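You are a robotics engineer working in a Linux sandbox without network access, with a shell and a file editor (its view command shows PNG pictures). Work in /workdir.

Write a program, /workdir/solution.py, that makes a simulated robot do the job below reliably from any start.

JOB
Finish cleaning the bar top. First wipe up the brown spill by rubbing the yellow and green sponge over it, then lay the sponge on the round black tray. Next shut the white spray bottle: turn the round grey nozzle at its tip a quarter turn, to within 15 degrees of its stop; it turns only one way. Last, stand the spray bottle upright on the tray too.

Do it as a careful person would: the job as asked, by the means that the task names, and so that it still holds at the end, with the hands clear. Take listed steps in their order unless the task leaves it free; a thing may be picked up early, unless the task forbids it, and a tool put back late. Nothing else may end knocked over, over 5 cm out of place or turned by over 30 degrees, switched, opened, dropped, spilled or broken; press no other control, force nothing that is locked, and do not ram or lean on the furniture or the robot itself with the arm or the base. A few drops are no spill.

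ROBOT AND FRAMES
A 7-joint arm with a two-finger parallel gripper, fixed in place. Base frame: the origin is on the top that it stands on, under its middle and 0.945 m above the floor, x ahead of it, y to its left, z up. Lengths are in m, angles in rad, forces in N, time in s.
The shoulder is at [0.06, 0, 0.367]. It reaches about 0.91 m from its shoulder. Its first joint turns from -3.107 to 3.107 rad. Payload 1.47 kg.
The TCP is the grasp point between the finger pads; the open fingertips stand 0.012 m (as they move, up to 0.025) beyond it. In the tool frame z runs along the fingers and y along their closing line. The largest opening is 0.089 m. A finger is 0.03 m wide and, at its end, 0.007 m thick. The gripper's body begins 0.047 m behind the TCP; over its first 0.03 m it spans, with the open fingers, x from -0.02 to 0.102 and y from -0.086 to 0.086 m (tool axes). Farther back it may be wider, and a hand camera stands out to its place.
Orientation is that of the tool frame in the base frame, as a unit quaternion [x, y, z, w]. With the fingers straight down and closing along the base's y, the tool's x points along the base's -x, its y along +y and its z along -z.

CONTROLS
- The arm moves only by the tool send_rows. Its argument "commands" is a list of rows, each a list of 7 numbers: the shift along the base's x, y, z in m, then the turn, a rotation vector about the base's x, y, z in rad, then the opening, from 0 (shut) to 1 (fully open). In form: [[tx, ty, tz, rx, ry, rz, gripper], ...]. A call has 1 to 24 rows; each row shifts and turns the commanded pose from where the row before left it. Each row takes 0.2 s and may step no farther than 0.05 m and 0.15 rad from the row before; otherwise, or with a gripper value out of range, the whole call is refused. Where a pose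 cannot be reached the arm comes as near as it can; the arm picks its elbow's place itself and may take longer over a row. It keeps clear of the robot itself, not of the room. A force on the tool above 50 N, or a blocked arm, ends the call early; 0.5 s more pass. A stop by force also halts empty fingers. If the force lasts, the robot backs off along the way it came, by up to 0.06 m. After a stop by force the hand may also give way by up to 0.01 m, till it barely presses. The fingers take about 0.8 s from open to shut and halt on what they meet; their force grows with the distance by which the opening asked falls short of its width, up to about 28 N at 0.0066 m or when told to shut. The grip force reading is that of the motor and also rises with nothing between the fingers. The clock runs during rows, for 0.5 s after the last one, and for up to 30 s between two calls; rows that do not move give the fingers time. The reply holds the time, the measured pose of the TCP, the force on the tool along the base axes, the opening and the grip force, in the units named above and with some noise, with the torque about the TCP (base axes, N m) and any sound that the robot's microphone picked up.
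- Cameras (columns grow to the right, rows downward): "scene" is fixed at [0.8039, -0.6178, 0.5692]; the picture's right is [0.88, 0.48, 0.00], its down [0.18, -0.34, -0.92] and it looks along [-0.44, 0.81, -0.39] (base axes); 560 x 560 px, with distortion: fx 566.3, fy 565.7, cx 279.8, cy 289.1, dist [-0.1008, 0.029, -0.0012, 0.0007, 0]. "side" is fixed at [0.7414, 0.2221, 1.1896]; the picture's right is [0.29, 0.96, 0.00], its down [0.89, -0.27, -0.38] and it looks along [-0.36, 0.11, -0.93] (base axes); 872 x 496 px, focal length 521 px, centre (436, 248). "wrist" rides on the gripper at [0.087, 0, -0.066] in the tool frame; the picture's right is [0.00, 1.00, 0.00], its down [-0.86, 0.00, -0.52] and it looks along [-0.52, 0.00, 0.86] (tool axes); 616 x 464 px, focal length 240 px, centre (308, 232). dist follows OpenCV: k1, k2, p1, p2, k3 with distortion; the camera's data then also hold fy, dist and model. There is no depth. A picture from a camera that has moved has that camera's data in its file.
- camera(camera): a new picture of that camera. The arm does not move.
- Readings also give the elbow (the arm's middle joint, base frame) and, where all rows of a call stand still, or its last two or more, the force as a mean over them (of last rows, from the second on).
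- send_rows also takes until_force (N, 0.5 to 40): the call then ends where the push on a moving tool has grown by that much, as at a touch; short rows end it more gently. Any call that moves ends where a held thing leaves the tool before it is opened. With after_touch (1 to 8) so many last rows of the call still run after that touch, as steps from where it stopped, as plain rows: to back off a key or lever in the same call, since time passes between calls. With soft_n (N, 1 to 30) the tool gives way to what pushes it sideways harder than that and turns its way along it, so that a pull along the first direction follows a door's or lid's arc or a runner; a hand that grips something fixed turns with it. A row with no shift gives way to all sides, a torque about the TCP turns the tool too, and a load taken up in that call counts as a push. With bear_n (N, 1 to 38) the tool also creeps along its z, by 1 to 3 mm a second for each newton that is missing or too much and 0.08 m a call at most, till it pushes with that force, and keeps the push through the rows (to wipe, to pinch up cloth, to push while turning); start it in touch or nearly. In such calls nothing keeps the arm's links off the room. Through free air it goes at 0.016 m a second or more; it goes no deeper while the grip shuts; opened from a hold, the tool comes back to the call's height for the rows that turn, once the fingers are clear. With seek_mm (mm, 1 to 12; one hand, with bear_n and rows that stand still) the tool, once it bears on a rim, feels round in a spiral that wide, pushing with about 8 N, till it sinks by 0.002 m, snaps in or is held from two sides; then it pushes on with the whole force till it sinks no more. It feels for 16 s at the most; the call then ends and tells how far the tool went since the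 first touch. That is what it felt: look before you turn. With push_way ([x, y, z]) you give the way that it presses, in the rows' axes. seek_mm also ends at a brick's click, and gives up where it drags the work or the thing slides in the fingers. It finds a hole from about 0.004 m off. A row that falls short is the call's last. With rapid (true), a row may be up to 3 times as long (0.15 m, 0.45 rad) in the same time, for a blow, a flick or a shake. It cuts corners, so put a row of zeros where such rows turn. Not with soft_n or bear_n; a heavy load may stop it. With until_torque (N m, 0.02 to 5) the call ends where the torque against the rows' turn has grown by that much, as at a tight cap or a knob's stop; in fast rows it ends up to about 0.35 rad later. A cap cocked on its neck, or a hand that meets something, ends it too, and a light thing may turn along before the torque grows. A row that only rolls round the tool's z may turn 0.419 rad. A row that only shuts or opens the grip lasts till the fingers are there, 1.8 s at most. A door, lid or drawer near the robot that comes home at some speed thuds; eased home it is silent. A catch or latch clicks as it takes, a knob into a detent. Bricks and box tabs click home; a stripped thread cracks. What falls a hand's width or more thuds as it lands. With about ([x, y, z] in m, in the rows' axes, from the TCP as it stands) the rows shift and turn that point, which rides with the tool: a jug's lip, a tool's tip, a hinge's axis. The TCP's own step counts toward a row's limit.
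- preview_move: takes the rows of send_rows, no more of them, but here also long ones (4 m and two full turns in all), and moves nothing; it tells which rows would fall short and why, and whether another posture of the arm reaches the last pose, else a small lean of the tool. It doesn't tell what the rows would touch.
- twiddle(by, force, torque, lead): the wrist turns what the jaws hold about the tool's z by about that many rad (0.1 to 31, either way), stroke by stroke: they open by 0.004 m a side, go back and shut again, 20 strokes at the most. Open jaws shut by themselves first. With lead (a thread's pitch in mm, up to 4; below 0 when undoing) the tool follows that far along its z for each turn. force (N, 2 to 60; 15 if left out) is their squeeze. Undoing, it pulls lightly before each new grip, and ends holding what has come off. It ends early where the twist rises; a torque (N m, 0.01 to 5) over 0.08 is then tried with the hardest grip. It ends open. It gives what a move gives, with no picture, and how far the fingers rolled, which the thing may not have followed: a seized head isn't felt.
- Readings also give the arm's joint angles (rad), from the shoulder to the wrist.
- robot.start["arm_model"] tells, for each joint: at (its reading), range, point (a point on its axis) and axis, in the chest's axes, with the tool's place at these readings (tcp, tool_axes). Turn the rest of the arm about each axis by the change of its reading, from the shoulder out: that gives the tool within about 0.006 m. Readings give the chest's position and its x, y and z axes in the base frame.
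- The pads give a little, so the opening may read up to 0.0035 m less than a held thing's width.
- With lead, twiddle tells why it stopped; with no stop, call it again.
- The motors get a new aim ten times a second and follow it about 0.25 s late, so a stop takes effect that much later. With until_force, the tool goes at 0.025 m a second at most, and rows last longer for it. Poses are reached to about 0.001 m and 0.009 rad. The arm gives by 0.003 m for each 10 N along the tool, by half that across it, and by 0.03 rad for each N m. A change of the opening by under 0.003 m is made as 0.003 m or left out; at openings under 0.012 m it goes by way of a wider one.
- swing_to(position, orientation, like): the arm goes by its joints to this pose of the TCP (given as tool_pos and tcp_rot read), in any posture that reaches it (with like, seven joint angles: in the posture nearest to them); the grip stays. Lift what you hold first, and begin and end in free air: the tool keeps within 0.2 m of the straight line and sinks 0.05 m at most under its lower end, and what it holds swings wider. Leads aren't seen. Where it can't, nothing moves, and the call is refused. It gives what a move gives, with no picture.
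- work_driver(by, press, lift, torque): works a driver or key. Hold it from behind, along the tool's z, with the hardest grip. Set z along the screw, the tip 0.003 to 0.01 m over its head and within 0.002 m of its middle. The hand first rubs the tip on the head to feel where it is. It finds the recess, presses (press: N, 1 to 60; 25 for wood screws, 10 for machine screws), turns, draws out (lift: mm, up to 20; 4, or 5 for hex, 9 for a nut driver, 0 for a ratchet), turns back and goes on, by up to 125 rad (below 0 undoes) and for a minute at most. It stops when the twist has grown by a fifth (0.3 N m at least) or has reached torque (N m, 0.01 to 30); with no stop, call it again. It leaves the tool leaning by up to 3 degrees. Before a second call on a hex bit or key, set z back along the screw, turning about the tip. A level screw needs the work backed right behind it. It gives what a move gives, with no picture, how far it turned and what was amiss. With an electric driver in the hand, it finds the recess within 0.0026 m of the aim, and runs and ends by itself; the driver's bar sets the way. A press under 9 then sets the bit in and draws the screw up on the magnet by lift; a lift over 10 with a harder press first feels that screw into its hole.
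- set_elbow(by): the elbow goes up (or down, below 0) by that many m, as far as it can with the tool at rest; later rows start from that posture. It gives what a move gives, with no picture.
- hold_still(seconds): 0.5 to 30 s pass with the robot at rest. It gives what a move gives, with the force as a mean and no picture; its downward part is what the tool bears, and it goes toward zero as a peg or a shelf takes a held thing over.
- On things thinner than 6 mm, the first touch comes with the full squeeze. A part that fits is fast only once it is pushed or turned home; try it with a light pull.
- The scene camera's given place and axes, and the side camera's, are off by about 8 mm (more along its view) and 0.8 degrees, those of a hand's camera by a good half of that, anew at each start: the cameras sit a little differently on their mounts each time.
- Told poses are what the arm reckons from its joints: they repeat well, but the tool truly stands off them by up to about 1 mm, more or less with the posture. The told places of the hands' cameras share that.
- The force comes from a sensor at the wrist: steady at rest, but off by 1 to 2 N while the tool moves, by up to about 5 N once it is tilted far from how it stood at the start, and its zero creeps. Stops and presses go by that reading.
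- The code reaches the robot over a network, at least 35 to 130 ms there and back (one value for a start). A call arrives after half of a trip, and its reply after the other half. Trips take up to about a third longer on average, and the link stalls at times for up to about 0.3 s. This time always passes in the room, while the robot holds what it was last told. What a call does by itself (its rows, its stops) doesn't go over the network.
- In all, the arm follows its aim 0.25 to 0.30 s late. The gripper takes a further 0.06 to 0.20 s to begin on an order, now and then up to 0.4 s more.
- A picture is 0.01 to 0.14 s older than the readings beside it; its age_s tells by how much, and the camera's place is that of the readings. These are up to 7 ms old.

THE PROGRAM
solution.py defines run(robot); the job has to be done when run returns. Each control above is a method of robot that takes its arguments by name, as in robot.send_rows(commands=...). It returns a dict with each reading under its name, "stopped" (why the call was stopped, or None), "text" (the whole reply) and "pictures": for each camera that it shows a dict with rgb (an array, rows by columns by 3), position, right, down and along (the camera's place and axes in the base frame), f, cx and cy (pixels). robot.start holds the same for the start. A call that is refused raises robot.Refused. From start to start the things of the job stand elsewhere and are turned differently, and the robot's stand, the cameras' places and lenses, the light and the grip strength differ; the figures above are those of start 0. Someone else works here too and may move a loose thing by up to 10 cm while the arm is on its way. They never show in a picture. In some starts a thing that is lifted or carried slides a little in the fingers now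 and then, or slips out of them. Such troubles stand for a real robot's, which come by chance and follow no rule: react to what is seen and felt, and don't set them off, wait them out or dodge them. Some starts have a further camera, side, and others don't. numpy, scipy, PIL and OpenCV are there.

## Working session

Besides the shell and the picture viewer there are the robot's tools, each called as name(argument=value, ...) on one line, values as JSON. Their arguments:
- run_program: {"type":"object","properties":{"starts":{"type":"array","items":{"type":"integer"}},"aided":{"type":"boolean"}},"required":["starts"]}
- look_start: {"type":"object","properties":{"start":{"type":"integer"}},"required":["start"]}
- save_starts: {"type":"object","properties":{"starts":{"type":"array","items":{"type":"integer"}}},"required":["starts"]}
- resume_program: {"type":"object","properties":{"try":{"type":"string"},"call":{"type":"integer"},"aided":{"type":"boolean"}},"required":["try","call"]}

Start 0 reads:
t: 0.0
tool_pos: [0.1653, 0.4061, 0.4018]
tcp_rot: [0.001, 1.0, 0.0, 0.0]
ft_force: [0.0, 0.0, 0.0]
wrist_torque: [0.0, 0.0, 0.0]
finger_gap: 0.0887
gripper_force: 0.0
joint angles: [1.162, -0.202, 0.14, 2.04, 0.03, 1.304, -1.847]
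elbow: [0.0501, -0.0048, 0.6641]
chest position: [0.0001, 0.0001, 0.3671]
chest axes: [[1.0, 0.0002, 0.0], [-0.0002, 1.0, 0.0], [0.0, 0.0, 1.0]]
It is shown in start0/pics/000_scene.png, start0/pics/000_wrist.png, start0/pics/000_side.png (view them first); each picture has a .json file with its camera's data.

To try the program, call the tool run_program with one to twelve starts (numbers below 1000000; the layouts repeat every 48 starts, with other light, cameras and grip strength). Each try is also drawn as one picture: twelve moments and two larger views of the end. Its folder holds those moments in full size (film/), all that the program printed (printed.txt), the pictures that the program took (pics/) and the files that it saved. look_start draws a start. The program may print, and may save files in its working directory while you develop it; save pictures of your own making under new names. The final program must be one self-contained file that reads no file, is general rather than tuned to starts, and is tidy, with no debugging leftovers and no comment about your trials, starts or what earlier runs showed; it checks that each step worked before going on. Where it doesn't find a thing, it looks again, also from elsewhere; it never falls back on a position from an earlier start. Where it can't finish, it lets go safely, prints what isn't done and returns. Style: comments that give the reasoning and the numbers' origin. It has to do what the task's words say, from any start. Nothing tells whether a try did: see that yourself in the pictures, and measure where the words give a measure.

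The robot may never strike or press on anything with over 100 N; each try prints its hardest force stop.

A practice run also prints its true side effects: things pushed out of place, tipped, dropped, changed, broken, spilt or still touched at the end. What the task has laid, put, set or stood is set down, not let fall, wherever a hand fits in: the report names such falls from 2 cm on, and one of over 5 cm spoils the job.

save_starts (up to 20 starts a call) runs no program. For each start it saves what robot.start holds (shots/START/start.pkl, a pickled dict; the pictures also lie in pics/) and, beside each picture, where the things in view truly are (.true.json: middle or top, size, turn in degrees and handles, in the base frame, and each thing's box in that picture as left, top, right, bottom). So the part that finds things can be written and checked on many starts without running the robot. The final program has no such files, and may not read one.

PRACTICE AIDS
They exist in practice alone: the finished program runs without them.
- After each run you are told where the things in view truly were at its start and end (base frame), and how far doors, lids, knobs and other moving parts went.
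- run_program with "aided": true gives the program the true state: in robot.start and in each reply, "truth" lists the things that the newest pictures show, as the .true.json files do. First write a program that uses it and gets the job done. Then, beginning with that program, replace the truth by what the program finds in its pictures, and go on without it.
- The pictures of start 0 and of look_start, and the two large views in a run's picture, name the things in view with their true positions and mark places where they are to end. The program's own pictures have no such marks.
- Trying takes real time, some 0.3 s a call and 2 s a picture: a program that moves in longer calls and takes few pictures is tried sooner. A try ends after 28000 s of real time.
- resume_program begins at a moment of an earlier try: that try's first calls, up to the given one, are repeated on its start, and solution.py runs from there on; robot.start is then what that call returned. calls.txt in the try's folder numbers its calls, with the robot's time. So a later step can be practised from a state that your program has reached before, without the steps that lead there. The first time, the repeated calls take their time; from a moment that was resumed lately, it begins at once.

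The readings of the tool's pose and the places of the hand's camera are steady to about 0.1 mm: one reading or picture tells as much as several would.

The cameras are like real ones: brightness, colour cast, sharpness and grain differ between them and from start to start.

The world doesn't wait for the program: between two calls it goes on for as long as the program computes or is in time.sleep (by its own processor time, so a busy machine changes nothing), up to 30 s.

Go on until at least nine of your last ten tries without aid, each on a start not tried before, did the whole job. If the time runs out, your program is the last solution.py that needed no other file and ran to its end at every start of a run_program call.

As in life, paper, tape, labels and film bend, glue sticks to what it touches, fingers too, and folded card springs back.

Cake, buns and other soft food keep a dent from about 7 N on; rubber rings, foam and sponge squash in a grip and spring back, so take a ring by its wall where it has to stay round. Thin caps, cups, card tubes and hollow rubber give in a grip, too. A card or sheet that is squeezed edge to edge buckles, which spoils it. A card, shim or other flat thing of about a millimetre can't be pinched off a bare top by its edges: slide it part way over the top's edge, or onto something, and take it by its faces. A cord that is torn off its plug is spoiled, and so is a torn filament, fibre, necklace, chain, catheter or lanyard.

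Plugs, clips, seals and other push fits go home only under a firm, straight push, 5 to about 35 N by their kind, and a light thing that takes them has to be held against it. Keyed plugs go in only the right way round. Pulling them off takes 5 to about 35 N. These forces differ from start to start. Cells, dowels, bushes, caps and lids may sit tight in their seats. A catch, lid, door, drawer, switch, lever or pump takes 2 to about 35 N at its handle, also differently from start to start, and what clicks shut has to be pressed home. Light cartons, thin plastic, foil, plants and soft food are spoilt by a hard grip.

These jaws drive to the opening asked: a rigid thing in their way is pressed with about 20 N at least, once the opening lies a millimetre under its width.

```bash
cd /workdir; ls -laR . | head -50; for f in start0/pics/*.json; do echo $f; cat $f; echo; done; nproc; free -g; python3 -c "import numpy, scipy, cv2, PIL; print(numpy.__version__, scipy.__version__, cv2.__version__, PIL.__version__)"; pip list 2>/dev/null
```

```text
.:
total 16
drwxr-xr-x  4 agent agent 4096 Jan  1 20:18 .
drwxr-xr-x 22 root  root  4096 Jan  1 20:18 ..
drwxr-xr-x  2 agent agent 4096 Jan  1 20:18 pics
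drwxr-xr-x  3 agent agent 4096 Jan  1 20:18 start0

./pics:
total 8
drwxr-xr-x 2 agent agent 4096 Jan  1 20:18 .
drwxr-xr-x 4 agent agent 4096 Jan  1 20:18 ..

./start0:
total 12
drwxr-xr-x 3 agent agent 4096 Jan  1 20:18 .
drwxr-xr-x 4 agent agent 4096 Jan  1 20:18 ..
drwxr-xr-x 2 agent agent 4096 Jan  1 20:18 pics

./start0/pics:
total 1556
drwxr-xr-x 2 agent agent   4096 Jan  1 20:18 .
drwxr-xr-x 3 agent agent   4096 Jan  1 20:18 ..
-rw-r--r-- 1 agent agent    276 Jan  1  1970 000_scene.json
-rw-r--r-- 1 agent agent 489105 Jan  1  1970 000_scene.png
-rw-r--r-- 1 agent agent    197 Jan  1  1970 000_side.json
-rw-r--r-- 1 agent agent 676999 Jan  1  1970 000_side.png
-rw-r--r-- 1 agent agent    197 Jan  1  1970 000_wrist.json
-rw-r--r-- 1 agent agent 400992 Jan  1  1970 000_wrist.png
start0/pics/000_scene.json
{"position": [0.8039, -0.6178, 0.5692], "right": [0.8799, 0.4752, 0.0], "down": [0.1835, -0.3397, -0.9225], "along": [-0.4384, 0.8116, -0.3861], "f": 566.3, "cx": 279.8, "cy": 289.1, "fy": 565.7, "dist": [-0.1008, 0.029, -0.0012, 0.0007, 0], "model": "radial", "age_s": 0.088}
start0/pics/000_side.json
{"position": [0.7414, 0.2221, 1.1896], "right": [0.2896, 0.9572, 0.0], "down": [0.8855, -0.2679, -0.3795], "along": [-0.3633, 0.1099, -0.9252], "f": 521.1, "cx": 436.0, "cy": 248.0, "age_s": 0.088}
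start0/pics/000_wrist.json
{"position": [0.0789, 0.4064, 0.4682], "right": [0.0027, 1.0, -0.0009], "down": [0.8554, -0.0019, 0.5179], "along": [0.5179, -0.0021, -0.8554], "f": 239.6, "cx": 308.0, "cy": 232.0, "age_s": 0.091}
2
               total        used        free      shared  buff/cache   available
Mem:               3           0           3           0           0           3
Swap:              0           0           0
2.3.5 1.16.1 4.12.0 12.3.0
```

View /workdir/start0/pics/000_scene.png

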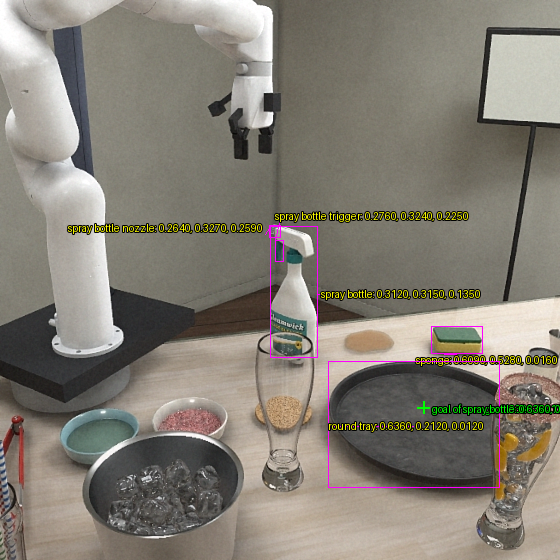

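View /workdir/start0/pics/000_wrist.png

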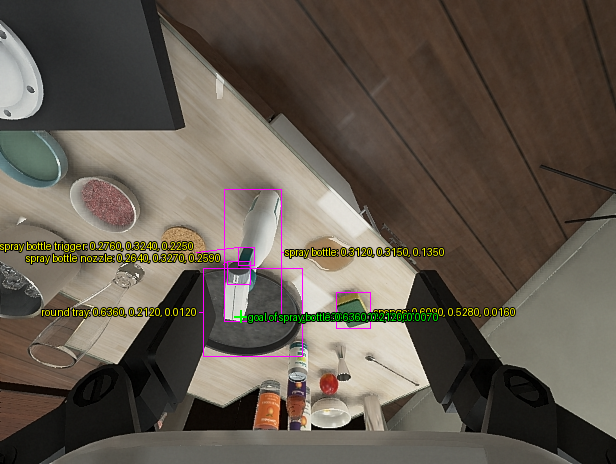

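View /workdir/start0/pics/000_side.png

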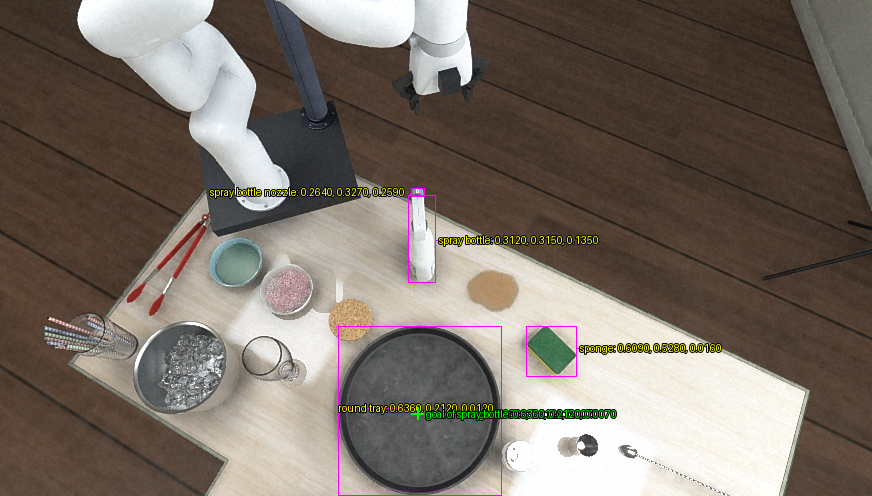

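save_starts(starts=[0,1,2,3,4,5,6,7,8,9,10,11,12,13,14,15,16,17,18,19])

```text
shots/0: start.pkl, pics/000_scene.true.json, pics/000_wrist.true.json, pics/000_side.true.json
shots/1: start.pkl, pics/000_scene.true.json, pics/000_wrist.true.json, pics/000_side.true.json
shots/2: start.pkl, pics/000_scene.true.json, pics/000_wrist.true.json, pics/000_side.true.json
shots/3: start.pkl, pics/000_scene.true.json, pics/000_wrist.true.json, pics/000_side.true.json
shots/4: start.pkl, pics/000_scene.true.json, pics/000_wrist.true.json, pics/000_side.true.json
shots/5: start.pkl, pics/000_scene.true.json, pics/000_wrist.true.json, pics/000_side.true.json
shots/6: start.pkl, pics/000_scene.true.json, pics/000_wrist.true.json, pics/000_side.true.json
shots/7: start.pkl, pics/000_scene.true.json, pics/000_wrist.true.json, pics/000_side.true.json
shots/8: start.pkl, pics/000_scene.true.json, pics/000_wrist.true.json, pics/000_side.true.json
shots/9: start.pkl, pics/000_scene.true.json, pics/000_wrist.true.json, pics/000_side.true.json
shots/10: start.pkl, pics/000_scene.true.json, pics/000_wrist.true.json, pics/000_side.true.json
shots/11: start.pkl, pics/000_scene.true.json, pics/000_wrist.true.json, pics/000_side.true.json
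shots/12: start.pkl, pics/000_scene.true.json, pics/000_wrist.true.json, pics/000_side.true.json
shots/13: start.pkl, pics/000_scene.true.json, pics/000_wrist.true.json, pics/000_side.true.json
shots/14: start.pkl, pics/000_scene.true.json, pics/000_wrist.true.json, pics/000_side.true.json
shots/15: start.pkl, pics/000_scene.true.json, pics/000_wrist.true.json, pics/000_side.true.json
shots/16: start.pkl, pics/000_scene.true.json, pics/000_wrist.true.json, pics/000_side.true.json
shots/17: start.pkl, pics/000_scene.true.json, pics/000_wrist.true.json, pics/000_side.true.json
shots/18: start.pkl, pics/000_scene.true.json, pics/000_wrist.true.json, pics/000_side.true.json
shots/19: start.pkl, pics/000_scene.true.json, pics/000_wrist.true.json, pics/000_side.true.json
```

```bash
cd /workdir; ls shots/0 shots/0/pics; cat shots/0/pics/*.true.json; python3 -c "
import pickle
d=pickle.load(open('shots/0/start.pkl','rb'))
for k,v in d.items():
    if k=='pictures':
        for c,p in v.items(): print(c,{a:(b if a!='rgb' else b.shape) for a,b in p.items()})
    else: print(k,v)
"
```

```text
shots/0:
pics
start.pkl

shots/0/pics:
000_scene.json
000_scene.png
000_scene.true.json
000_side.json
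000_side.png
000_side.true.json
000_wrist.json
000_wrist.png
000_wrist.true.json
{"time_s": 0.0, "things": [{"name": "sponge", "centre": [0.609, 0.528, 0.016], "corners": [[0.663, 0.52, 0.003], [0.637, 0.574, 0.017], [0.556, 0.535, 0.029], [0.582, 0.481, 0.003]], "top_z": 0.032, "box": [431, 326, 482, 353]}, {"name": "round tray", "centre": [0.636, 0.212, 0.012], "size": [0.35, 0.35, 0.024], "yaw": -135.0, "tilt": 0, "foot_top_z": [0.0, 0.024], "box": [328, 361, 499, 487]}, {"name": "spray bottle nozzle", "centre": [0.264, 0.327, 0.259], "handles": [[0.265, 0.326, 0.259]], "moves": "turns", "axis": [0.97, -0.23, 0.0], "pivot": [0.272, 0.325, 0.259], "now": 90.0, "shut_open": [0.0, 90.0], "box": [269, 225, 280, 237]}, {"name": "spray bottle", "centre": [0.312, 0.315, 0.135], "size": [0.111, 0.058, 0.27], "yaw": -13.0, "tilt": 0, "foot_top_z": [0.0, 0.27], "box": [270, 226, 317, 357]}, {"name": "spray bottle trigger", "centre": [0.276, 0.324, 0.225], "handles": [[0.27, 0.325, 0.22]], "moves": "turns", "axis": [-0.23, -0.97, 0.0], "pivot": [0.281, 0.323, 0.248], "now": -0.0, "shut_open": [0.0, 20.0], "box": [275, 240, 283, 261]}]}{"time_s": 0.0, "things": [{"name": "sponge", "centre": [0.609, 0.528, 0.016], "corners": [[0.663, 0.52, 0.003], [0.637, 0.574, 0.017], [0.556, 0.535, 0.029], [0.582, 0.481, 0.003]], "top_z": 0.032, "box": [526, 326, 576, 376]}, {"name": "round tray", "centre": [0.636, 0.212, 0.012], "size": [0.35, 0.35, 0.024], "yaw": -135.0, "tilt": 0, "foot_top_z": [0.0, 0.024], "box": [338, 326, 501, 495]}, {"name": "spray bottle nozzle", "centre": [0.264, 0.327, 0.259], "handles": [[0.265, 0.326, 0.259]], "moves": "turns", "axis": [0.97, -0.23, 0.0], "pivot": [0.272, 0.325, 0.259], "now": 90.0, "shut_open": [0.0, 90.0], "box": [411, 188, 424, 196]}, {"name": "spray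 bottle", "centre": [0.312, 0.315, 0.135], "size": [0.111, 0.058, 0.27], "yaw": -13.0, "tilt": 0, "foot_top_z": [0.0, 0.27], "box": [408, 195, 435, 282]}, {"name": "spray bottle trigger", "centre": [0.276, 0.324, 0.225], "handles": [[0.27, 0.325, 0.22]], "moves": "turns", "axis": [-0.23, -0.97, 0.0], "pivot": [0.281, 0.323, 0.248], "now": -0.0, "shut_open": [0.0, 20.0]}]}{"time_s": 0.0, "things": [{"name": "sponge", "centre": [0.609, 0.528, 0.016], "corners": [[0.663, 0.52, 0.003], [0.637, 0.574, 0.017], [0.556, 0.535, 0.029], [0.582, 0.481, 0.003]], "top_z": 0.032, "box": [336, 292, 370, 328]}, {"name": "round tray", "centre": [0.636, 0.212, 0.012], "size": [0.35, 0.35, 0.024], "yaw": -135.0, "tilt": 0, "foot_top_z": [0.0, 0.024], "box": [203, 268, 302, 356]}, {"name": "spray bottle nozzle", "centre": [0.264, 0.327, 0.259], "handles": [[0.265, 0.326, 0.259]], "moves": "turns", "axis": [0.97, -0.23, 0.0], "pivot": [0.272, 0.325, 0.259], "now": 90.0, "shut_open": [0.0, 90.0], "box": [227, 261, 250, 284]}, {"name": "spray bottle", "centre": [0.312, 0.315, 0.135], "size": [0.111, 0.058, 0.27], "yaw": -13.0, "tilt": 0, "foot_top_z": [0.0, 0.27], "box": [224, 189, 281, 321]}, {"name": "spray bottle trigger", "centre": [0.276, 0.324, 0.225], "handles": [[0.27, 0.325, 0.22]], "moves": "turns", "axis": [-0.23, -0.97, 0.0], "pivot": [0.281, 0.323, 0.248], "now": -0.0, "shut_open": [0.0, 20.0], "box": [238, 247, 254, 265]}]}stopped None
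text t: 0.0
tool_pos: [0.1653, 0.4061, 0.4018]
tcp_rot: [0.001, 1.0, 0.0, 0.0]
ft_force: [0.0, 0.0, 0.0]
wrist_torque: [0.0, 0.0, 0.0]
finger_gap: 0.0887
gripper_force: 0.0
joint angles: [1.162, -0.202, 0.14, 2.04, 0.03, 1.304, -1.847]
elbow: [0.0501, -0.0048, 0.6641]
chest position: [0.0001, 0.0001, 0.3671]
chest axes: [[1.0, 0.0002, 0.0], [-0.0002, 1.0, 0.0], [0.0, 0.0, 1.0]]
t 0.0
tool_pos [0.1653, 0.4061, 0.4018]
tcp_rot [0.001, 1.0, 0.0, 0.0]
ft_force [0.0, 0.0, 0.0]
wrist_torque [0.0, 0.0, 0.0]
finger_gap 0.0887
gripper_force 0.0
joint angles [1.162, -0.202, 0.14, 2.04, 0.03, 1.304, -1.847]
elbow [0.0501, -0.0048, 0.6641]
chest position [0.0001, 0.0001, 0.3671]
chest axes [[1.0, 0.0002, 0.0], [-0.0002, 1.0, 0.0], [0.0, 0.0, 1.0]]
scene {'position': array([ 0.8039, -0.6178,  0.5692]), 'right': array([0.8799, 0.4752, 0.    ]), 'down': array([ 0.1835, -0.3397, -0.9225]), 'along': array([-0.4384,  0.8116, -0.3861]), 'f': 566.3, 'cx': 279.8, 'cy': 289.1, 'fy': 565.7, 'dist': array([-0.1008,  0.029 , -0.0012,  0.0007,  0.    ]), 'model': 'radial', 'age_s': 0.088, 'rgb': (560, 560, 3)}
wrist {'position': array([0.0789, 0.4064, 0.4682]), 'right': array([ 2.7e-03,  1.0e+00, -9.0e-04]), 'down': array([ 0.8554, -0.0019,  0.5179]), 'along': array([ 0.5179, -0.0021, -0.8554]), 'f': 239.6, 'cx': 308.0, 'cy': 232.0, 'age_s': 0.091, 'rgb': (464, 616, 3)}
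side {'position': array([0.7414, 0.2221, 1.1896]), 'right': array([0.2896, 0.9572, 0.    ]), 'down': array([ 0.8855, -0.2679, -0.3795]), 'along': array([-0.3633,  0.1099, -0.9252]), 'f': 521.1, 'cx': 436.0, 'cy': 248.0, 'age_s': 0.088, 'rgb': (496, 872, 3)}
arm_model {'at': [1.16187, -0.20333, 0.1405, 2.03959, 0.02932, 1.30411, -1.84743], 'range': [[-3.05433, 3.05433], [-2.02458, 2.05949], [-3.05433, 3.05433], [-0.05236, 3.15905], [-3.05433, 3.05433], [-1.65806, 3.10669], [-3.05433, 3.05433]], 'point': [[0.06, 0.0, 0.0], [0.06, 0.0, 0.0], [0.0365, -0.0543, 0.287], [0.05, -0.0046, 0.2975], [0.1444, 0.3332, 0.2817], [0.1444, 0.3332, 0.2817], [0.1654, 0.4062, 0.1847]], 'axis': [[0.0, 0.0, 1.0], [-0.9175, 0.3977, 0.0], [-0.0803, -0.1852, 0.9794], [-0.963, 0.2679, -0.0283], [0.2657, 0.9271, -0.2642], [-0.9613, 0.2755, 0.0], [-0.0002, -0.0007, -1.0]], 'slides': [False, False, False, False, False, False, False], 'tcp': [0.1653, 0.4061, 0.0349], 'tool_axes': [[-1.0, 0.0025, 0.0002], [0.0025, 1.0, -0.0007], [-0.0002, -0.0007, -1.0]]}
```

save_starts(starts=[20,21,22,23,24,25,26,27,28,29,30,31,32,33,34,35,36,37,38,39])

```text
shots/20: start.pkl, pics/000_scene.true.json, pics/000_wrist.true.json, pics/000_side.true.json
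shots/21: start.pkl, pics/000_scene.true.json, pics/000_wrist.true.json, pics/000_side.true.json
shots/22: start.pkl, pics/000_scene.true.json, pics/000_wrist.true.json, pics/000_side.true.json
shots/23: start.pkl, pics/000_scene.true.json, pics/000_wrist.true.json, pics/000_side.true.json
shots/24: start.pkl, pics/000_scene.true.json, pics/000_wrist.true.json, pics/000_side.true.json
shots/25: start.pkl, pics/000_scene.true.json, pics/000_wrist.true.json, pics/000_side.true.json
shots/26: start.pkl, pics/000_scene.true.json, pics/000_wrist.true.json, pics/000_side.true.json
shots/27: start.pkl, pics/000_scene.true.json, pics/000_wrist.true.json, pics/000_side.true.json
shots/28: start.pkl, pics/000_scene.true.json, pics/000_wrist.true.json, pics/000_side.true.json
shots/29: start.pkl, pics/000_scene.true.json, pics/000_wrist.true.json, pics/000_side.true.json
shots/30: start.pkl, pics/000_scene.true.json, pics/000_wrist.true.json, pics/000_side.true.json
shots/31: start.pkl, pics/000_scene.true.json, pics/000_wrist.true.json, pics/000_side.true.json
shots/32: start.pkl, pics/000_scene.true.json, pics/000_wrist.true.json, pics/000_side.true.json
shots/33: start.pkl, pics/000_scene.true.json, pics/000_wrist.true.json, pics/000_side.true.json
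shots/34: start.pkl, pics/000_scene.true.json, pics/000_wrist.true.json, pics/000_side.true.json
shots/35: start.pkl, pics/000_scene.true.json, pics/000_wrist.true.json, pics/000_side.true.json
shots/36: start.pkl, pics/000_scene.true.json, pics/000_wrist.true.json, pics/000_side.true.json
shots/37: start.pkl, pics/000_scene.true.json, pics/000_wrist.true.json, pics/000_side.true.json
shots/38: start.pkl, pics/000_scene.true.json, pics/000_wrist.true.json, pics/000_side.true.json
shots/39: start.pkl, pics/000_scene.true.json, pics/000_wrist.true.json, pics/000_side.true.json
```

save_starts(starts=[40,41,42,43,44,45,46,47,48,49,50,51,52,53,54,55,56,57,58,59])

```text
shots/40: start.pkl, pics/000_scene.true.json, pics/000_wrist.true.json, pics/000_side.true.json
shots/41: start.pkl, pics/000_scene.true.json, pics/000_wrist.true.json, pics/000_side.true.json
shots/42: start.pkl, pics/000_scene.true.json, pics/000_wrist.true.json, pics/000_side.true.json
shots/43: start.pkl, pics/000_scene.true.json, pics/000_wrist.true.json, pics/000_side.true.json
shots/44: start.pkl, pics/000_scene.true.json, pics/000_wrist.true.json, pics/000_side.true.json
shots/45: start.pkl, pics/000_scene.true.json, pics/000_wrist.true.json, pics/000_side.true.json
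shots/46: start.pkl, pics/000_scene.true.json, pics/000_wrist.true.json, pics/000_side.true.json
shots/47: start.pkl, pics/000_scene.true.json, pics/000_wrist.true.json, pics/000_side.true.json
shots/48: start.pkl, pics/000_scene.true.json, pics/000_wrist.true.json, pics/000_side.true.json
shots/49: start.pkl, pics/000_scene.true.json, pics/000_wrist.true.json, pics/000_side.true.json
shots/50: start.pkl, pics/000_scene.true.json, pics/000_wrist.true.json, pics/000_side.true.json
shots/51: start.pkl, pics/000_scene.true.json, pics/000_wrist.true.json, pics/000_side.true.json
shots/52: start.pkl, pics/000_scene.true.json, pics/000_wrist.true.json, pics/000_side.true.json
shots/53: start.pkl, pics/000_scene.true.json, pics/000_wrist.true.json, pics/000_side.true.json
shots/54: start.pkl, pics/000_scene.true.json, pics/000_wrist.true.json, pics/000_side.true.json
shots/55: start.pkl, pics/000_scene.true.json, pics/000_wrist.true.json, pics/000_side.true.json
shots/56: start.pkl, pics/000_scene.true.json, pics/000_wrist.true.json, pics/000_side.true.json
shots/57: start.pkl, pics/000_scene.true.json, pics/000_wrist.true.json, pics/000_side.true.json
shots/58: start.pkl, pics/000_scene.true.json, pics/000_wrist.true.json, pics/000_side.true.json
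shots/59: start.pkl, pics/000_scene.true.json, pics/000_wrist.true.json, pics/000_side.true.json
```

```bash
cd /workdir; mkdir -p dev; cat > dev/common.py <<'E'
import pickle, json, numpy as np, glob, os
def load(s):
    d=pickle.load(open(f'/workdir/shots/{s}/start.pkl','rb'))
    T={}
    for f in glob.glob(f'/workdir/shots/{s}/pics/*.true.json'):
        for t in json.load(open(f))['things']: T[t['name']]=t
    return d,T
E
cd dev; python3 -c "
from common import *
for s in range(60):
    d,T=load(s)
    b=T.get('spray bottle',{});n=T.get('spray bottle nozzle',{});sp=T.get('sponge',{});tr=T.get('round tray',{})
    c=np.array(sp['corners']) if 'corners' in sp else None
    print(s,list(d['pictures'])[2:],d['tool_pos'],'B',b.get('centre'),b.get('size'),b.get('yaw'),'N',n.get('centre'),n.get('now'),n.get('shut_open'),'S',sp.get('centre'),sp.get('top_z'),'T',tr.get('centre'),tr.get('size'), set(T)-{'spray bottle','spray bottle nozzle','sponge','round tray','spray bottle trigger'})
"
python3 -c "
from common import *
from PIL import Image
for k in range(2):
  im=Image.new('RGB',(436*4,248*6))
  for i in range(24):
    d,T=load(k*24+i)
    if 'side' in d['pictures']:
      im.paste(Image.fromarray(d['pictures']['side']['rgb']).resize((436,248),Image.LANCZOS),(i%4*436,i//4*248))
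  im.save(f'side{k}.png')
for k in range(4):
  im=Image.new('RGB',(420*4,420*3))
  for i in range(12):
    d,T=load(k*12+i)
    im.paste(Image.fromarray(d['pictures']['scene']['rgb']).resize((420,420),Image.LANCZOS),(i%4*420,i//4*420))
  im.save(f'scene{k}.png')
"
```

```text
0 ['side'] [0.1653, 0.4061, 0.4018] B [0.312, 0.315, 0.135] [0.111, 0.058, 0.27] -13.0 N [0.264, 0.327, 0.259] 90.0 [0.0, 90.0] S [0.609, 0.528, 0.016] 0.032 T [0.636, 0.212, 0.012] [0.35, 0.35, 0.024] set()
1 ['side'] [0.3013, 0.4407, 0.4988] B [0.274, 0.245, 0.135] [0.111, 0.058, 0.27] 21.0 N [0.228, 0.227, 0.259] 90.0 [0.0, 90.0] S [0.503, 0.632, 0.016] 0.032 T [0.636, 0.212, 0.012] [0.35, 0.35, 0.024] set()
2 ['side'] [0.4048, 0.0316, 0.4526] B [0.204, 0.181, 0.135] [0.111, 0.058, 0.27] -4.0 N [0.155, 0.185, 0.259] 90.0 [0.0, 90.0] S [0.587, 0.629, 0.016] 0.032 T [0.636, 0.212, 0.012] [0.35, 0.35, 0.024] {'plain tall glass', 'ice cube'}
3 ['side'] [0.4234, -0.1014, 0.3985] B [0.346, 0.069, 0.135] [0.111, 0.058, 0.27] -54.0 N [0.317, 0.109, 0.259] 90.0 [0.0, 90.0] S [0.807, 0.02, 0.016] 0.032 T [0.5, -0.3, 0.012] [0.35, 0.35, 0.024] {'coaster'}
4 ['side'] [0.3746, -0.0616, 0.4083] B [0.599, -0.644, 0.135] [0.111, 0.058, 0.27] -18.0 N [0.552, -0.629, 0.259] 90.0 [0.0, 90.0] S [0.279, -0.135, 0.016] 0.032 T [0.636, -0.212, 0.012] [0.35, 0.35, 0.024] {'spirit measure', 'ring pull', 'pour spout', 'peach bellini bottle', 'twist-off cap', 'peach vodka bottle', 'peach schnapps bottle', 'scored flap', 'nectarine', 'lemon-lime soda can'}
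5 ['side'] [0.3779, 0.1026, 0.3942] B [0.812, -0.036, 0.135] [0.111, 0.058, 0.27] 104.0 N [0.824, -0.084, 0.259] 90.0 [0.0, 90.0] S [0.274, 0.052, 0.016] 0.032 T [0.6, 0.3, 0.012] [0.35, 0.35, 0.024] {'spirit measure', 'pour spout', 'ring pull', 'peach bellini bottle', 'twist-off cap', 'scored flap', 'lemon-lime soda can'}
6 ['side'] [0.3985, 0.1969, 0.4396] B [0.233, 0.163, 0.135] [0.111, 0.058, 0.27] 0.0 N [0.184, 0.163, 0.259] 90.0 [0.0, 90.0] S [0.702, 0.548, 0.016] 0.032 T [0.636, 0.212, 0.012] [0.35, 0.35, 0.024] {'coaster', 'plain tall glass'}
7 ['side'] [0.4566, -0.1243, 0.4814] B [0.622, -0.634, 0.135] [0.111, 0.058, 0.27] -6.0 N [0.573, -0.628, 0.259] 90.0 [0.0, 90.0] S [0.192, -0.11, 0.016] 0.032 T [0.636, -0.212, 0.012] [0.35, 0.35, 0.024] {'ring pull', 'pour spout', 'peach bellini bottle', 'twist-off cap', 'scored flap', 'lemon-lime soda can'}
8 ['side'] [0.3847, 0.0732, 0.4421] B [0.24, 0.142, 0.135] [0.111, 0.058, 0.27] -65.0 N [0.219, 0.186, 0.259] 90.0 [0.0, 90.0] S [0.604, 0.663, 0.016] 0.032 T [0.636, 0.212, 0.012] [0.35, 0.35, 0.024] {'coaster', 'plain tall glass', 'ice cube'}
9 ['side'] [0.4448, -0.1274, 0.4647] B [0.601, -0.544, 0.135] [0.111, 0.058, 0.27] 72.0 N [0.586, -0.591, 0.259] 90.0 [0.0, 90.0] S [0.182, -0.067, 0.016] 0.032 T [0.566, -0.141, 0.012] [0.35, 0.35, 0.024] {'pour spout', 'ring pull', 'twist-off cap', 'scored flap', 'ice cube', 'lemon-lime soda can'}
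10 ['side'] [0.3987, 0.0704, 0.4707] B [0.277, 0.205, 0.135] [0.111, 0.058, 0.27] 25.0 N [0.232, 0.184, 0.259] 90.0 [0.0, 90.0] S [0.579, 0.583, 0.016] 0.032 T [0.566, 0.142, 0.012] [0.35, 0.35, 0.024] {'plain tall glass', 'ice cube'}
11 ['side'] [0.3871, 0.3685, 0.4075] B [0.266, 0.198, 0.135] [0.111, 0.058, 0.27] -2.0 N [0.217, 0.2, 0.259] 90.0 [0.0, 90.0] S [0.505, 0.584, 0.016] 0.032 T [0.601, 0.177, 0.012] [0.35, 0.35, 0.024] set()
12 ['side'] [0.1828, 0.3589, 0.4631] B [0.264, 0.211, 0.135] [0.111, 0.058, 0.27] -28.0 N [0.22, 0.234, 0.259] 90.0 [0.0, 90.0] S [0.48, 0.592, 0.016] 0.032 T [0.636, 0.212, 0.012] [0.35, 0.35, 0.024] set()
13 ['side'] [0.0884, 0.3824, 0.4591] B [0.294, 0.256, 0.135] [0.111, 0.058, 0.27] -92.0 N [0.296, 0.305, 0.259] 90.0 [0.0, 90.0] S [0.535, 0.656, 0.016] 0.032 T [0.636, 0.212, 0.012] [0.35, 0.35, 0.024] set()
14 ['side'] [0.2136, 0.3445, 0.4659] B [0.237, 0.174, 0.135] [0.111, 0.058, 0.27] -50.0 N [0.205, 0.211, 0.259] 90.0 [0.0, 90.0] S [0.542, 0.537, 0.016] 0.032 T [0.636, 0.212, 0.012] [0.35, 0.35, 0.024] set()
15 ['side'] [0.3767, 0.0639, 0.3938] B [0.839, 0.014, 0.135] [0.111, 0.058, 0.27] 44.0 N [0.804, -0.02, 0.259] 90.0 [0.0, 90.0] S [0.426, 0.055, 0.016] 0.032 T [0.6, 0.3, 0.012] [0.35, 0.35, 0.024] {'spirit measure', 'ring pull', 'twist-off cap', 'scored flap', 'lemon-lime soda can'}
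16 ['side'] [0.4063, 0.3386, 0.4541] B [0.263, 0.318, 0.135] [0.111, 0.058, 0.27] -61.0 N [0.24, 0.361, 0.259] 90.0 [0.0, 90.0] S [0.537, 0.563, 0.016] 0.032 T [0.636, 0.212, 0.012] [0.35, 0.35, 0.024] set()
17 ['side'] [0.1188, 0.3886, 0.4104] B [0.223, 0.34, 0.135] [0.111, 0.058, 0.27] -92.0 N [0.225, 0.389, 0.259] 90.0 [0.0, 90.0] S [0.484, 0.528, 0.016] 0.032 T [0.601, 0.177, 0.012] [0.35, 0.35, 0.024] set()
18 ['side'] [0.4383, 0.0436, 0.4279] B [0.244, 0.134, 0.135] [0.111, 0.058, 0.27] -66.0 N [0.223, 0.179, 0.259] 90.0 [0.0, 90.0] S [0.539, 0.569, 0.016] 0.032 T [0.601, 0.177, 0.012] [0.35, 0.35, 0.024] {'coaster', 'plain tall glass', 'ice cube'}
19 ['side'] [0.4087, 0.0809, 0.3915] B [0.33, 0.272, 0.135] [0.111, 0.058, 0.27] -61.0 N [0.306, 0.315, 0.259] 90.0 [0.0, 90.0] S [0.623, 0.629, 0.016] 0.032 T [0.636, 0.212, 0.012] [0.35, 0.35, 0.024] {'coaster', 'plain tall glass', 'ice cube', 'sugar dish'}
20 ['side'] [0.2198, 0.3747, 0.4184] B [0.306, 0.208, 0.135] [0.111, 0.058, 0.27] -63.0 N [0.284, 0.252, 0.259] 90.0 [0.0, 90.0] S [0.57, 0.513, 0.016] 0.032 T [0.636, 0.212, 0.012] [0.35, 0.35, 0.024] set()
21 ['side'] [0.3637, 0.2853, 0.4313] B [0.275, 0.304, 0.135] [0.111, 0.058, 0.27] -115.0 N [0.296, 0.349, 0.259] 90.0 [0.0, 90.0] S [0.593, 0.595, 0.016] 0.032 T [0.601, 0.177, 0.012] [0.35, 0.35, 0.024] set()
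22 ['side'] [0.3774, 0.1046, 0.4976] B [0.343, 0.302, 0.135] [0.111, 0.058, 0.27] -1.0 N [0.294, 0.303, 0.259] 90.0 [0.0, 90.0] S [0.531, 0.632, 0.016] 0.032 T [0.636, 0.212, 0.012] [0.35, 0.35, 0.024] {'plain tall glass'}
23 ['side'] [0.3098, -0.321, 0.4302] B [0.622, -0.575, 0.135] [0.111, 0.058, 0.27] -1.0 N [0.573, -0.574, 0.259] 90.0 [0.0, 90.0] S [0.214, -0.25, 0.016] 0.032 T [0.566, -0.141, 0.012] [0.35, 0.35, 0.024] set()
24 ['side'] [0.1574, 0.3527, 0.4357] B [0.213, 0.276, 0.135] [0.111, 0.058, 0.27] -59.0 N [0.188, 0.318, 0.259] 90.0 [0.0, 90.0] S [0.62, 0.603, 0.016] 0.032 T [0.636, 0.212, 0.012] [0.35, 0.35, 0.024] set()
25 ['side'] [0.3978, 0.1424, 0.4536] B [0.211, 0.287, 0.135] [0.111, 0.058, 0.27] -73.0 N [0.197, 0.334, 0.259] 90.0 [0.0, 90.0] S [0.652, 0.461, 0.016] 0.032 T [0.601, 0.177, 0.012] [0.35, 0.35, 0.024] {'plain tall glass'}
26 ['side'] [0.0699, 0.4699, 0.4095] B [0.306, 0.284, 0.135] [0.111, 0.058, 0.27] -32.0 N [0.264, 0.31, 0.259] 90.0 [0.0, 90.0] S [0.566, 0.633, 0.016] 0.032 T [0.636, 0.212, 0.012] [0.35, 0.35, 0.024] set()
27 ['side'] [0.3382, 0.4131, 0.4298] B [0.265, 0.205, 0.135] [0.111, 0.058, 0.27] -88.0 N [0.263, 0.255, 0.259] 90.0 [0.0, 90.0] S [0.49, 0.578, 0.016] 0.032 T [0.566, 0.142, 0.012] [0.35, 0.35, 0.024] set()
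28 ['side'] [0.1062, 0.379, 0.4623] B [0.239, 0.162, 0.135] [0.111, 0.058, 0.27] -37.0 N [0.2, 0.192, 0.259] 90.0 [0.0, 90.0] S [0.563, 0.532, 0.016] 0.032 T [0.636, 0.212, 0.012] [0.35, 0.35, 0.024] set()
29 ['side'] [0.4264, 0.0796, 0.4321] B [0.228, 0.228, 0.135] [0.111, 0.058, 0.27] -83.0 N [0.222, 0.277, 0.259] 90.0 [0.0, 90.0] S [0.579, 0.504, 0.016] 0.032 T [0.601, 0.177, 0.012] [0.35, 0.35, 0.024] {'coaster', 'plain tall glass', 'ice cube'}
30 ['side'] [0.4285, -0.1743, 0.4719] B [0.584, -0.473, 0.135] [0.111, 0.058, 0.27] 84.0 N [0.579, -0.522, 0.259] 90.0 [0.0, 90.0] S [0.129, -0.233, 0.016] 0.032 T [0.495, -0.071, 0.012] [0.35, 0.35, 0.024] set()
31 ['side'] [0.0841, 0.4476, 0.4784] B [0.248, 0.362, 0.135] [0.111, 0.058, 0.27] -47.0 N [0.215, 0.398, 0.259] 90.0 [0.0, 90.0] S [0.527, 0.623, 0.016] 0.032 T [0.636, 0.212, 0.012] [0.35, 0.35, 0.024] set()
32 ['side'] [0.104, -0.4034, 0.4096] B [0.636, -0.577, 0.135] [0.111, 0.058, 0.27] 43.0 N [0.601, -0.611, 0.259] 90.0 [0.0, 90.0] S [0.163, -0.275, 0.016] 0.032 T [0.566, -0.141, 0.012] [0.35, 0.35, 0.024] set()
33 ['side'] [0.4475, 0.2367, 0.4884] B [0.235, 0.15, 0.135] [0.111, 0.058, 0.27] -12.0 N [0.187, 0.161, 0.259] 90.0 [0.0, 90.0] S [0.5, 0.523, 0.016] 0.032 T [0.601, 0.177, 0.012] [0.35, 0.35, 0.024] set()
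34 ['side'] [0.3733, -0.0349, 0.4061] B [0.239, 0.268, 0.135] [0.111, 0.058, 0.27] 17.0 N [0.192, 0.254, 0.259] 90.0 [0.0, 90.0] S [0.557, 0.472, 0.016] 0.032 T [0.601, 0.177, 0.012] [0.35, 0.35, 0.024] {'coaster', 'plain tall glass', 'ice cube', 'sugar dish'}
35 ['side'] [0.3003, -0.3353, 0.4474] B [0.43, -0.013, 0.135] [0.111, 0.058, 0.27] -93.0 N [0.433, 0.037, 0.259] 90.0 [0.0, 90.0] S [0.895, -0.023, 0.016] 0.032 T [0.6, -0.3, 0.012] [0.35, 0.35, 0.024] {'plain tall glass', 'ice cube'}
36 ['side'] [0.4116, 0.0641, 0.484] B [0.254, 0.26, 0.135] [0.111, 0.058, 0.27] -35.0 N [0.214, 0.288, 0.259] 90.0 [0.0, 90.0] S [0.435, 0.557, 0.016] 0.032 T [0.601, 0.177, 0.012] [0.35, 0.35, 0.024] {'plain tall glass', 'ice cube'}
37 ['side'] [0.012, 0.4027, 0.4151] B [0.233, 0.319, 0.135] [0.111, 0.058, 0.27] -7.0 N [0.184, 0.325, 0.259] 90.0 [0.0, 90.0] S [0.508, 0.57, 0.016] 0.032 T [0.636, 0.212, 0.012] [0.35, 0.35, 0.024] set()
38 ['side'] [0.3154, 0.2372, 0.4484] B [0.319, 0.293, 0.135] [0.111, 0.058, 0.27] 6.0 N [0.27, 0.288, 0.259] 90.0 [0.0, 90.0] S [0.616, 0.564, 0.016] 0.032 T [0.636, 0.212, 0.012] [0.35, 0.35, 0.024] set()
39 ['side'] [0.1642, 0.4863, 0.3919] B [0.231, 0.213, 0.135] [0.111, 0.058, 0.27] -27.0 N [0.187, 0.236, 0.259] 90.0 [0.0, 90.0] S [0.491, 0.617, 0.016] 0.032 T [0.636, 0.212, 0.012] [0.35, 0.35, 0.024] set()
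40 ['side'] [0.0533, 0.4044, 0.3902] B [0.31, 0.303, 0.135] [0.111, 0.058, 0.27] -89.0 N [0.31, 0.352, 0.259] 90.0 [0.0, 90.0] S [0.554, 0.598, 0.016] 0.032 T [0.636, 0.212, 0.012] [0.35, 0.35, 0.024] set()
41 ['side'] [0.1853, 0.4665, 0.4046] B [0.22, 0.24, 0.135] [0.111, 0.058, 0.27] 6.0 N [0.171, 0.235, 0.259] 90.0 [0.0, 90.0] S [0.642, 0.588, 0.016] 0.032 T [0.566, 0.142, 0.012] [0.35, 0.35, 0.024] set()
42 ['side'] [0.0216, 0.3955, 0.4502] B [0.234, 0.34, 0.135] [0.111, 0.058, 0.27] 16.0 N [0.186, 0.327, 0.259] 90.0 [0.0, 90.0] S [0.631, 0.615, 0.016] 0.032 T [0.636, 0.212, 0.012] [0.35, 0.35, 0.024] set()
43 ['side'] [0.3474, 0.3058, 0.4186] B [0.197, 0.225, 0.135] [0.111, 0.058, 0.27] -89.0 N [0.196, 0.274, 0.259] 90.0 [0.0, 90.0] S [0.574, 0.618, 0.016] 0.032 T [0.636, 0.212, 0.012] [0.35, 0.35, 0.024] set()
44 ['side'] [0.3921, 0.0427, 0.3964] B [0.295, 0.178, 0.135] [0.111, 0.058, 0.27] -15.0 N [0.248, 0.191, 0.259] 90.0 [0.0, 90.0] S [0.62, 0.605, 0.016] 0.032 T [0.636, 0.212, 0.012] [0.35, 0.35, 0.024] {'coaster', 'plain tall glass', 'ice cube', 'sugar dish'}
45 ['side'] [0.2055, 0.3334, 0.4521] B [0.316, 0.318, 0.135] [0.111, 0.058, 0.27] -80.0 N [0.308, 0.366, 0.259] 90.0 [0.0, 90.0] S [0.529, 0.542, 0.016] 0.032 T [0.636, 0.212, 0.012] [0.35, 0.35, 0.024] set()
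46 ['side'] [0.1855, 0.4786, 0.4729] B [0.263, 0.153, 0.135] [0.111, 0.058, 0.27] 3.0 N [0.214, 0.15, 0.259] 90.0 [0.0, 90.0] S [0.562, 0.528, 0.016] 0.032 T [0.636, 0.212, 0.012] [0.35, 0.35, 0.024] set()
47 ['side'] [0.318, 0.4289, 0.4444] B [0.261, 0.363, 0.135] [0.111, 0.058, 0.27] -11.0 N [0.213, 0.373, 0.259] 90.0 [0.0, 90.0] S [0.544, 0.622, 0.016] 0.032 T [0.636, 0.212, 0.012] [0.35, 0.35, 0.024] set()
48 ['side'] [0.3772, 0.1066, 0.4342] B [0.312, 0.315, 0.135] [0.111, 0.058, 0.27] -13.0 N [0.264, 0.327, 0.259] 90.0 [0.0, 90.0] S [0.609, 0.528, 0.016] 0.032 T [0.636, 0.212, 0.012] [0.35, 0.35, 0.024] {'coaster', 'plain tall glass', 'sugar dish'}
49 ['side'] [0.3019, 0.1068, 0.4963] B [0.274, 0.245, 0.135] [0.111, 0.058, 0.27] 21.0 N [0.228, 0.227, 0.259] 90.0 [0.0, 90.0] S [0.503, 0.632, 0.016] 0.032 T [0.636, 0.212, 0.012] [0.35, 0.35, 0.024] set()
50 ['side'] [0.3681, 0.1333, 0.4393] B [0.204, 0.181, 0.135] [0.111, 0.058, 0.27] -4.0 N [0.155, 0.185, 0.259] 90.0 [0.0, 90.0] S [0.587, 0.629, 0.016] 0.032 T [0.636, 0.212, 0.012] [0.35, 0.35, 0.024] {'coaster', 'plain tall glass'}
51 ['side'] [0.3974, -0.2374, 0.4119] B [0.346, 0.069, 0.135] [0.111, 0.058, 0.27] -54.0 N [0.317, 0.109, 0.259] 90.0 [0.0, 90.0] S [0.807, 0.02, 0.016] 0.032 T [0.5, -0.3, 0.012] [0.35, 0.35, 0.024] {'coaster', 'plain tall glass', 'ice cube'}
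52 ['side'] [0.1362, -0.3996, 0.4259] B [0.599, -0.644, 0.135] [0.111, 0.058, 0.27] -18.0 N [0.552, -0.629, 0.259] 90.0 [0.0, 90.0] S [0.279, -0.135, 0.016] 0.032 T [0.636, -0.212, 0.012] [0.35, 0.35, 0.024] set()
53 ['side'] [0.3729, -0.2444, 0.4181] B [0.812, -0.036, 0.135] [0.111, 0.058, 0.27] 104.0 N [0.824, -0.084, 0.259] 90.0 [0.0, 90.0] S [0.274, 0.052, 0.016] 0.032 T [0.6, 0.3, 0.012] [0.35, 0.35, 0.024] set()
54 ['side'] [0.3017, 0.108, 0.4689] B [0.233, 0.163, 0.135] [0.111, 0.058, 0.27] 0.0 N [0.184, 0.163, 0.259] 90.0 [0.0, 90.0] S [0.702, 0.548, 0.016] 0.032 T [0.636, 0.212, 0.012] [0.35, 0.35, 0.024] {'plain tall glass'}
55 ['side'] [0.4049, -0.1368, 0.4117] B [0.622, -0.634, 0.135] [0.111, 0.058, 0.27] -6.0 N [0.573, -0.628, 0.259] 90.0 [0.0, 90.0] S [0.192, -0.11, 0.016] 0.032 T [0.636, -0.212, 0.012] [0.35, 0.35, 0.024] {'spirit measure', 'pour spout', 'ring pull', 'peach bellini bottle', 'twist-off cap', 'scored flap', 'lemon-lime soda can'}
56 ['side'] [0.4111, 0.2812, 0.4864] B [0.24, 0.142, 0.135] [0.111, 0.058, 0.27] -65.0 N [0.219, 0.186, 0.259] 90.0 [0.0, 90.0] S [0.604, 0.663, 0.016] 0.032 T [0.636, 0.212, 0.012] [0.35, 0.35, 0.024] set()
57 ['side'] [0.1711, -0.4863, 0.4267] B [0.601, -0.544, 0.135] [0.111, 0.058, 0.27] 72.0 N [0.586, -0.591, 0.259] 90.0 [0.0, 90.0] S [0.182, -0.067, 0.016] 0.032 T [0.566, -0.141, 0.012] [0.35, 0.35, 0.024] set()
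58 ['side'] [0.2742, 0.3647, 0.418] B [0.277, 0.205, 0.135] [0.111, 0.058, 0.27] 25.0 N [0.232, 0.184, 0.259] 90.0 [0.0, 90.0] S [0.579, 0.583, 0.016] 0.032 T [0.566, 0.142, 0.012] [0.35, 0.35, 0.024] set()
59 ['side'] [0.2864, 0.4506, 0.4906] B [0.266, 0.198, 0.135] [0.111, 0.058, 0.27] -2.0 N [0.217, 0.2, 0.259] 90.0 [0.0, 90.0] S [0.505, 0.584, 0.016] 0.032 T [0.601, 0.177, 0.012] [0.35, 0.35, 0.024] set()
```

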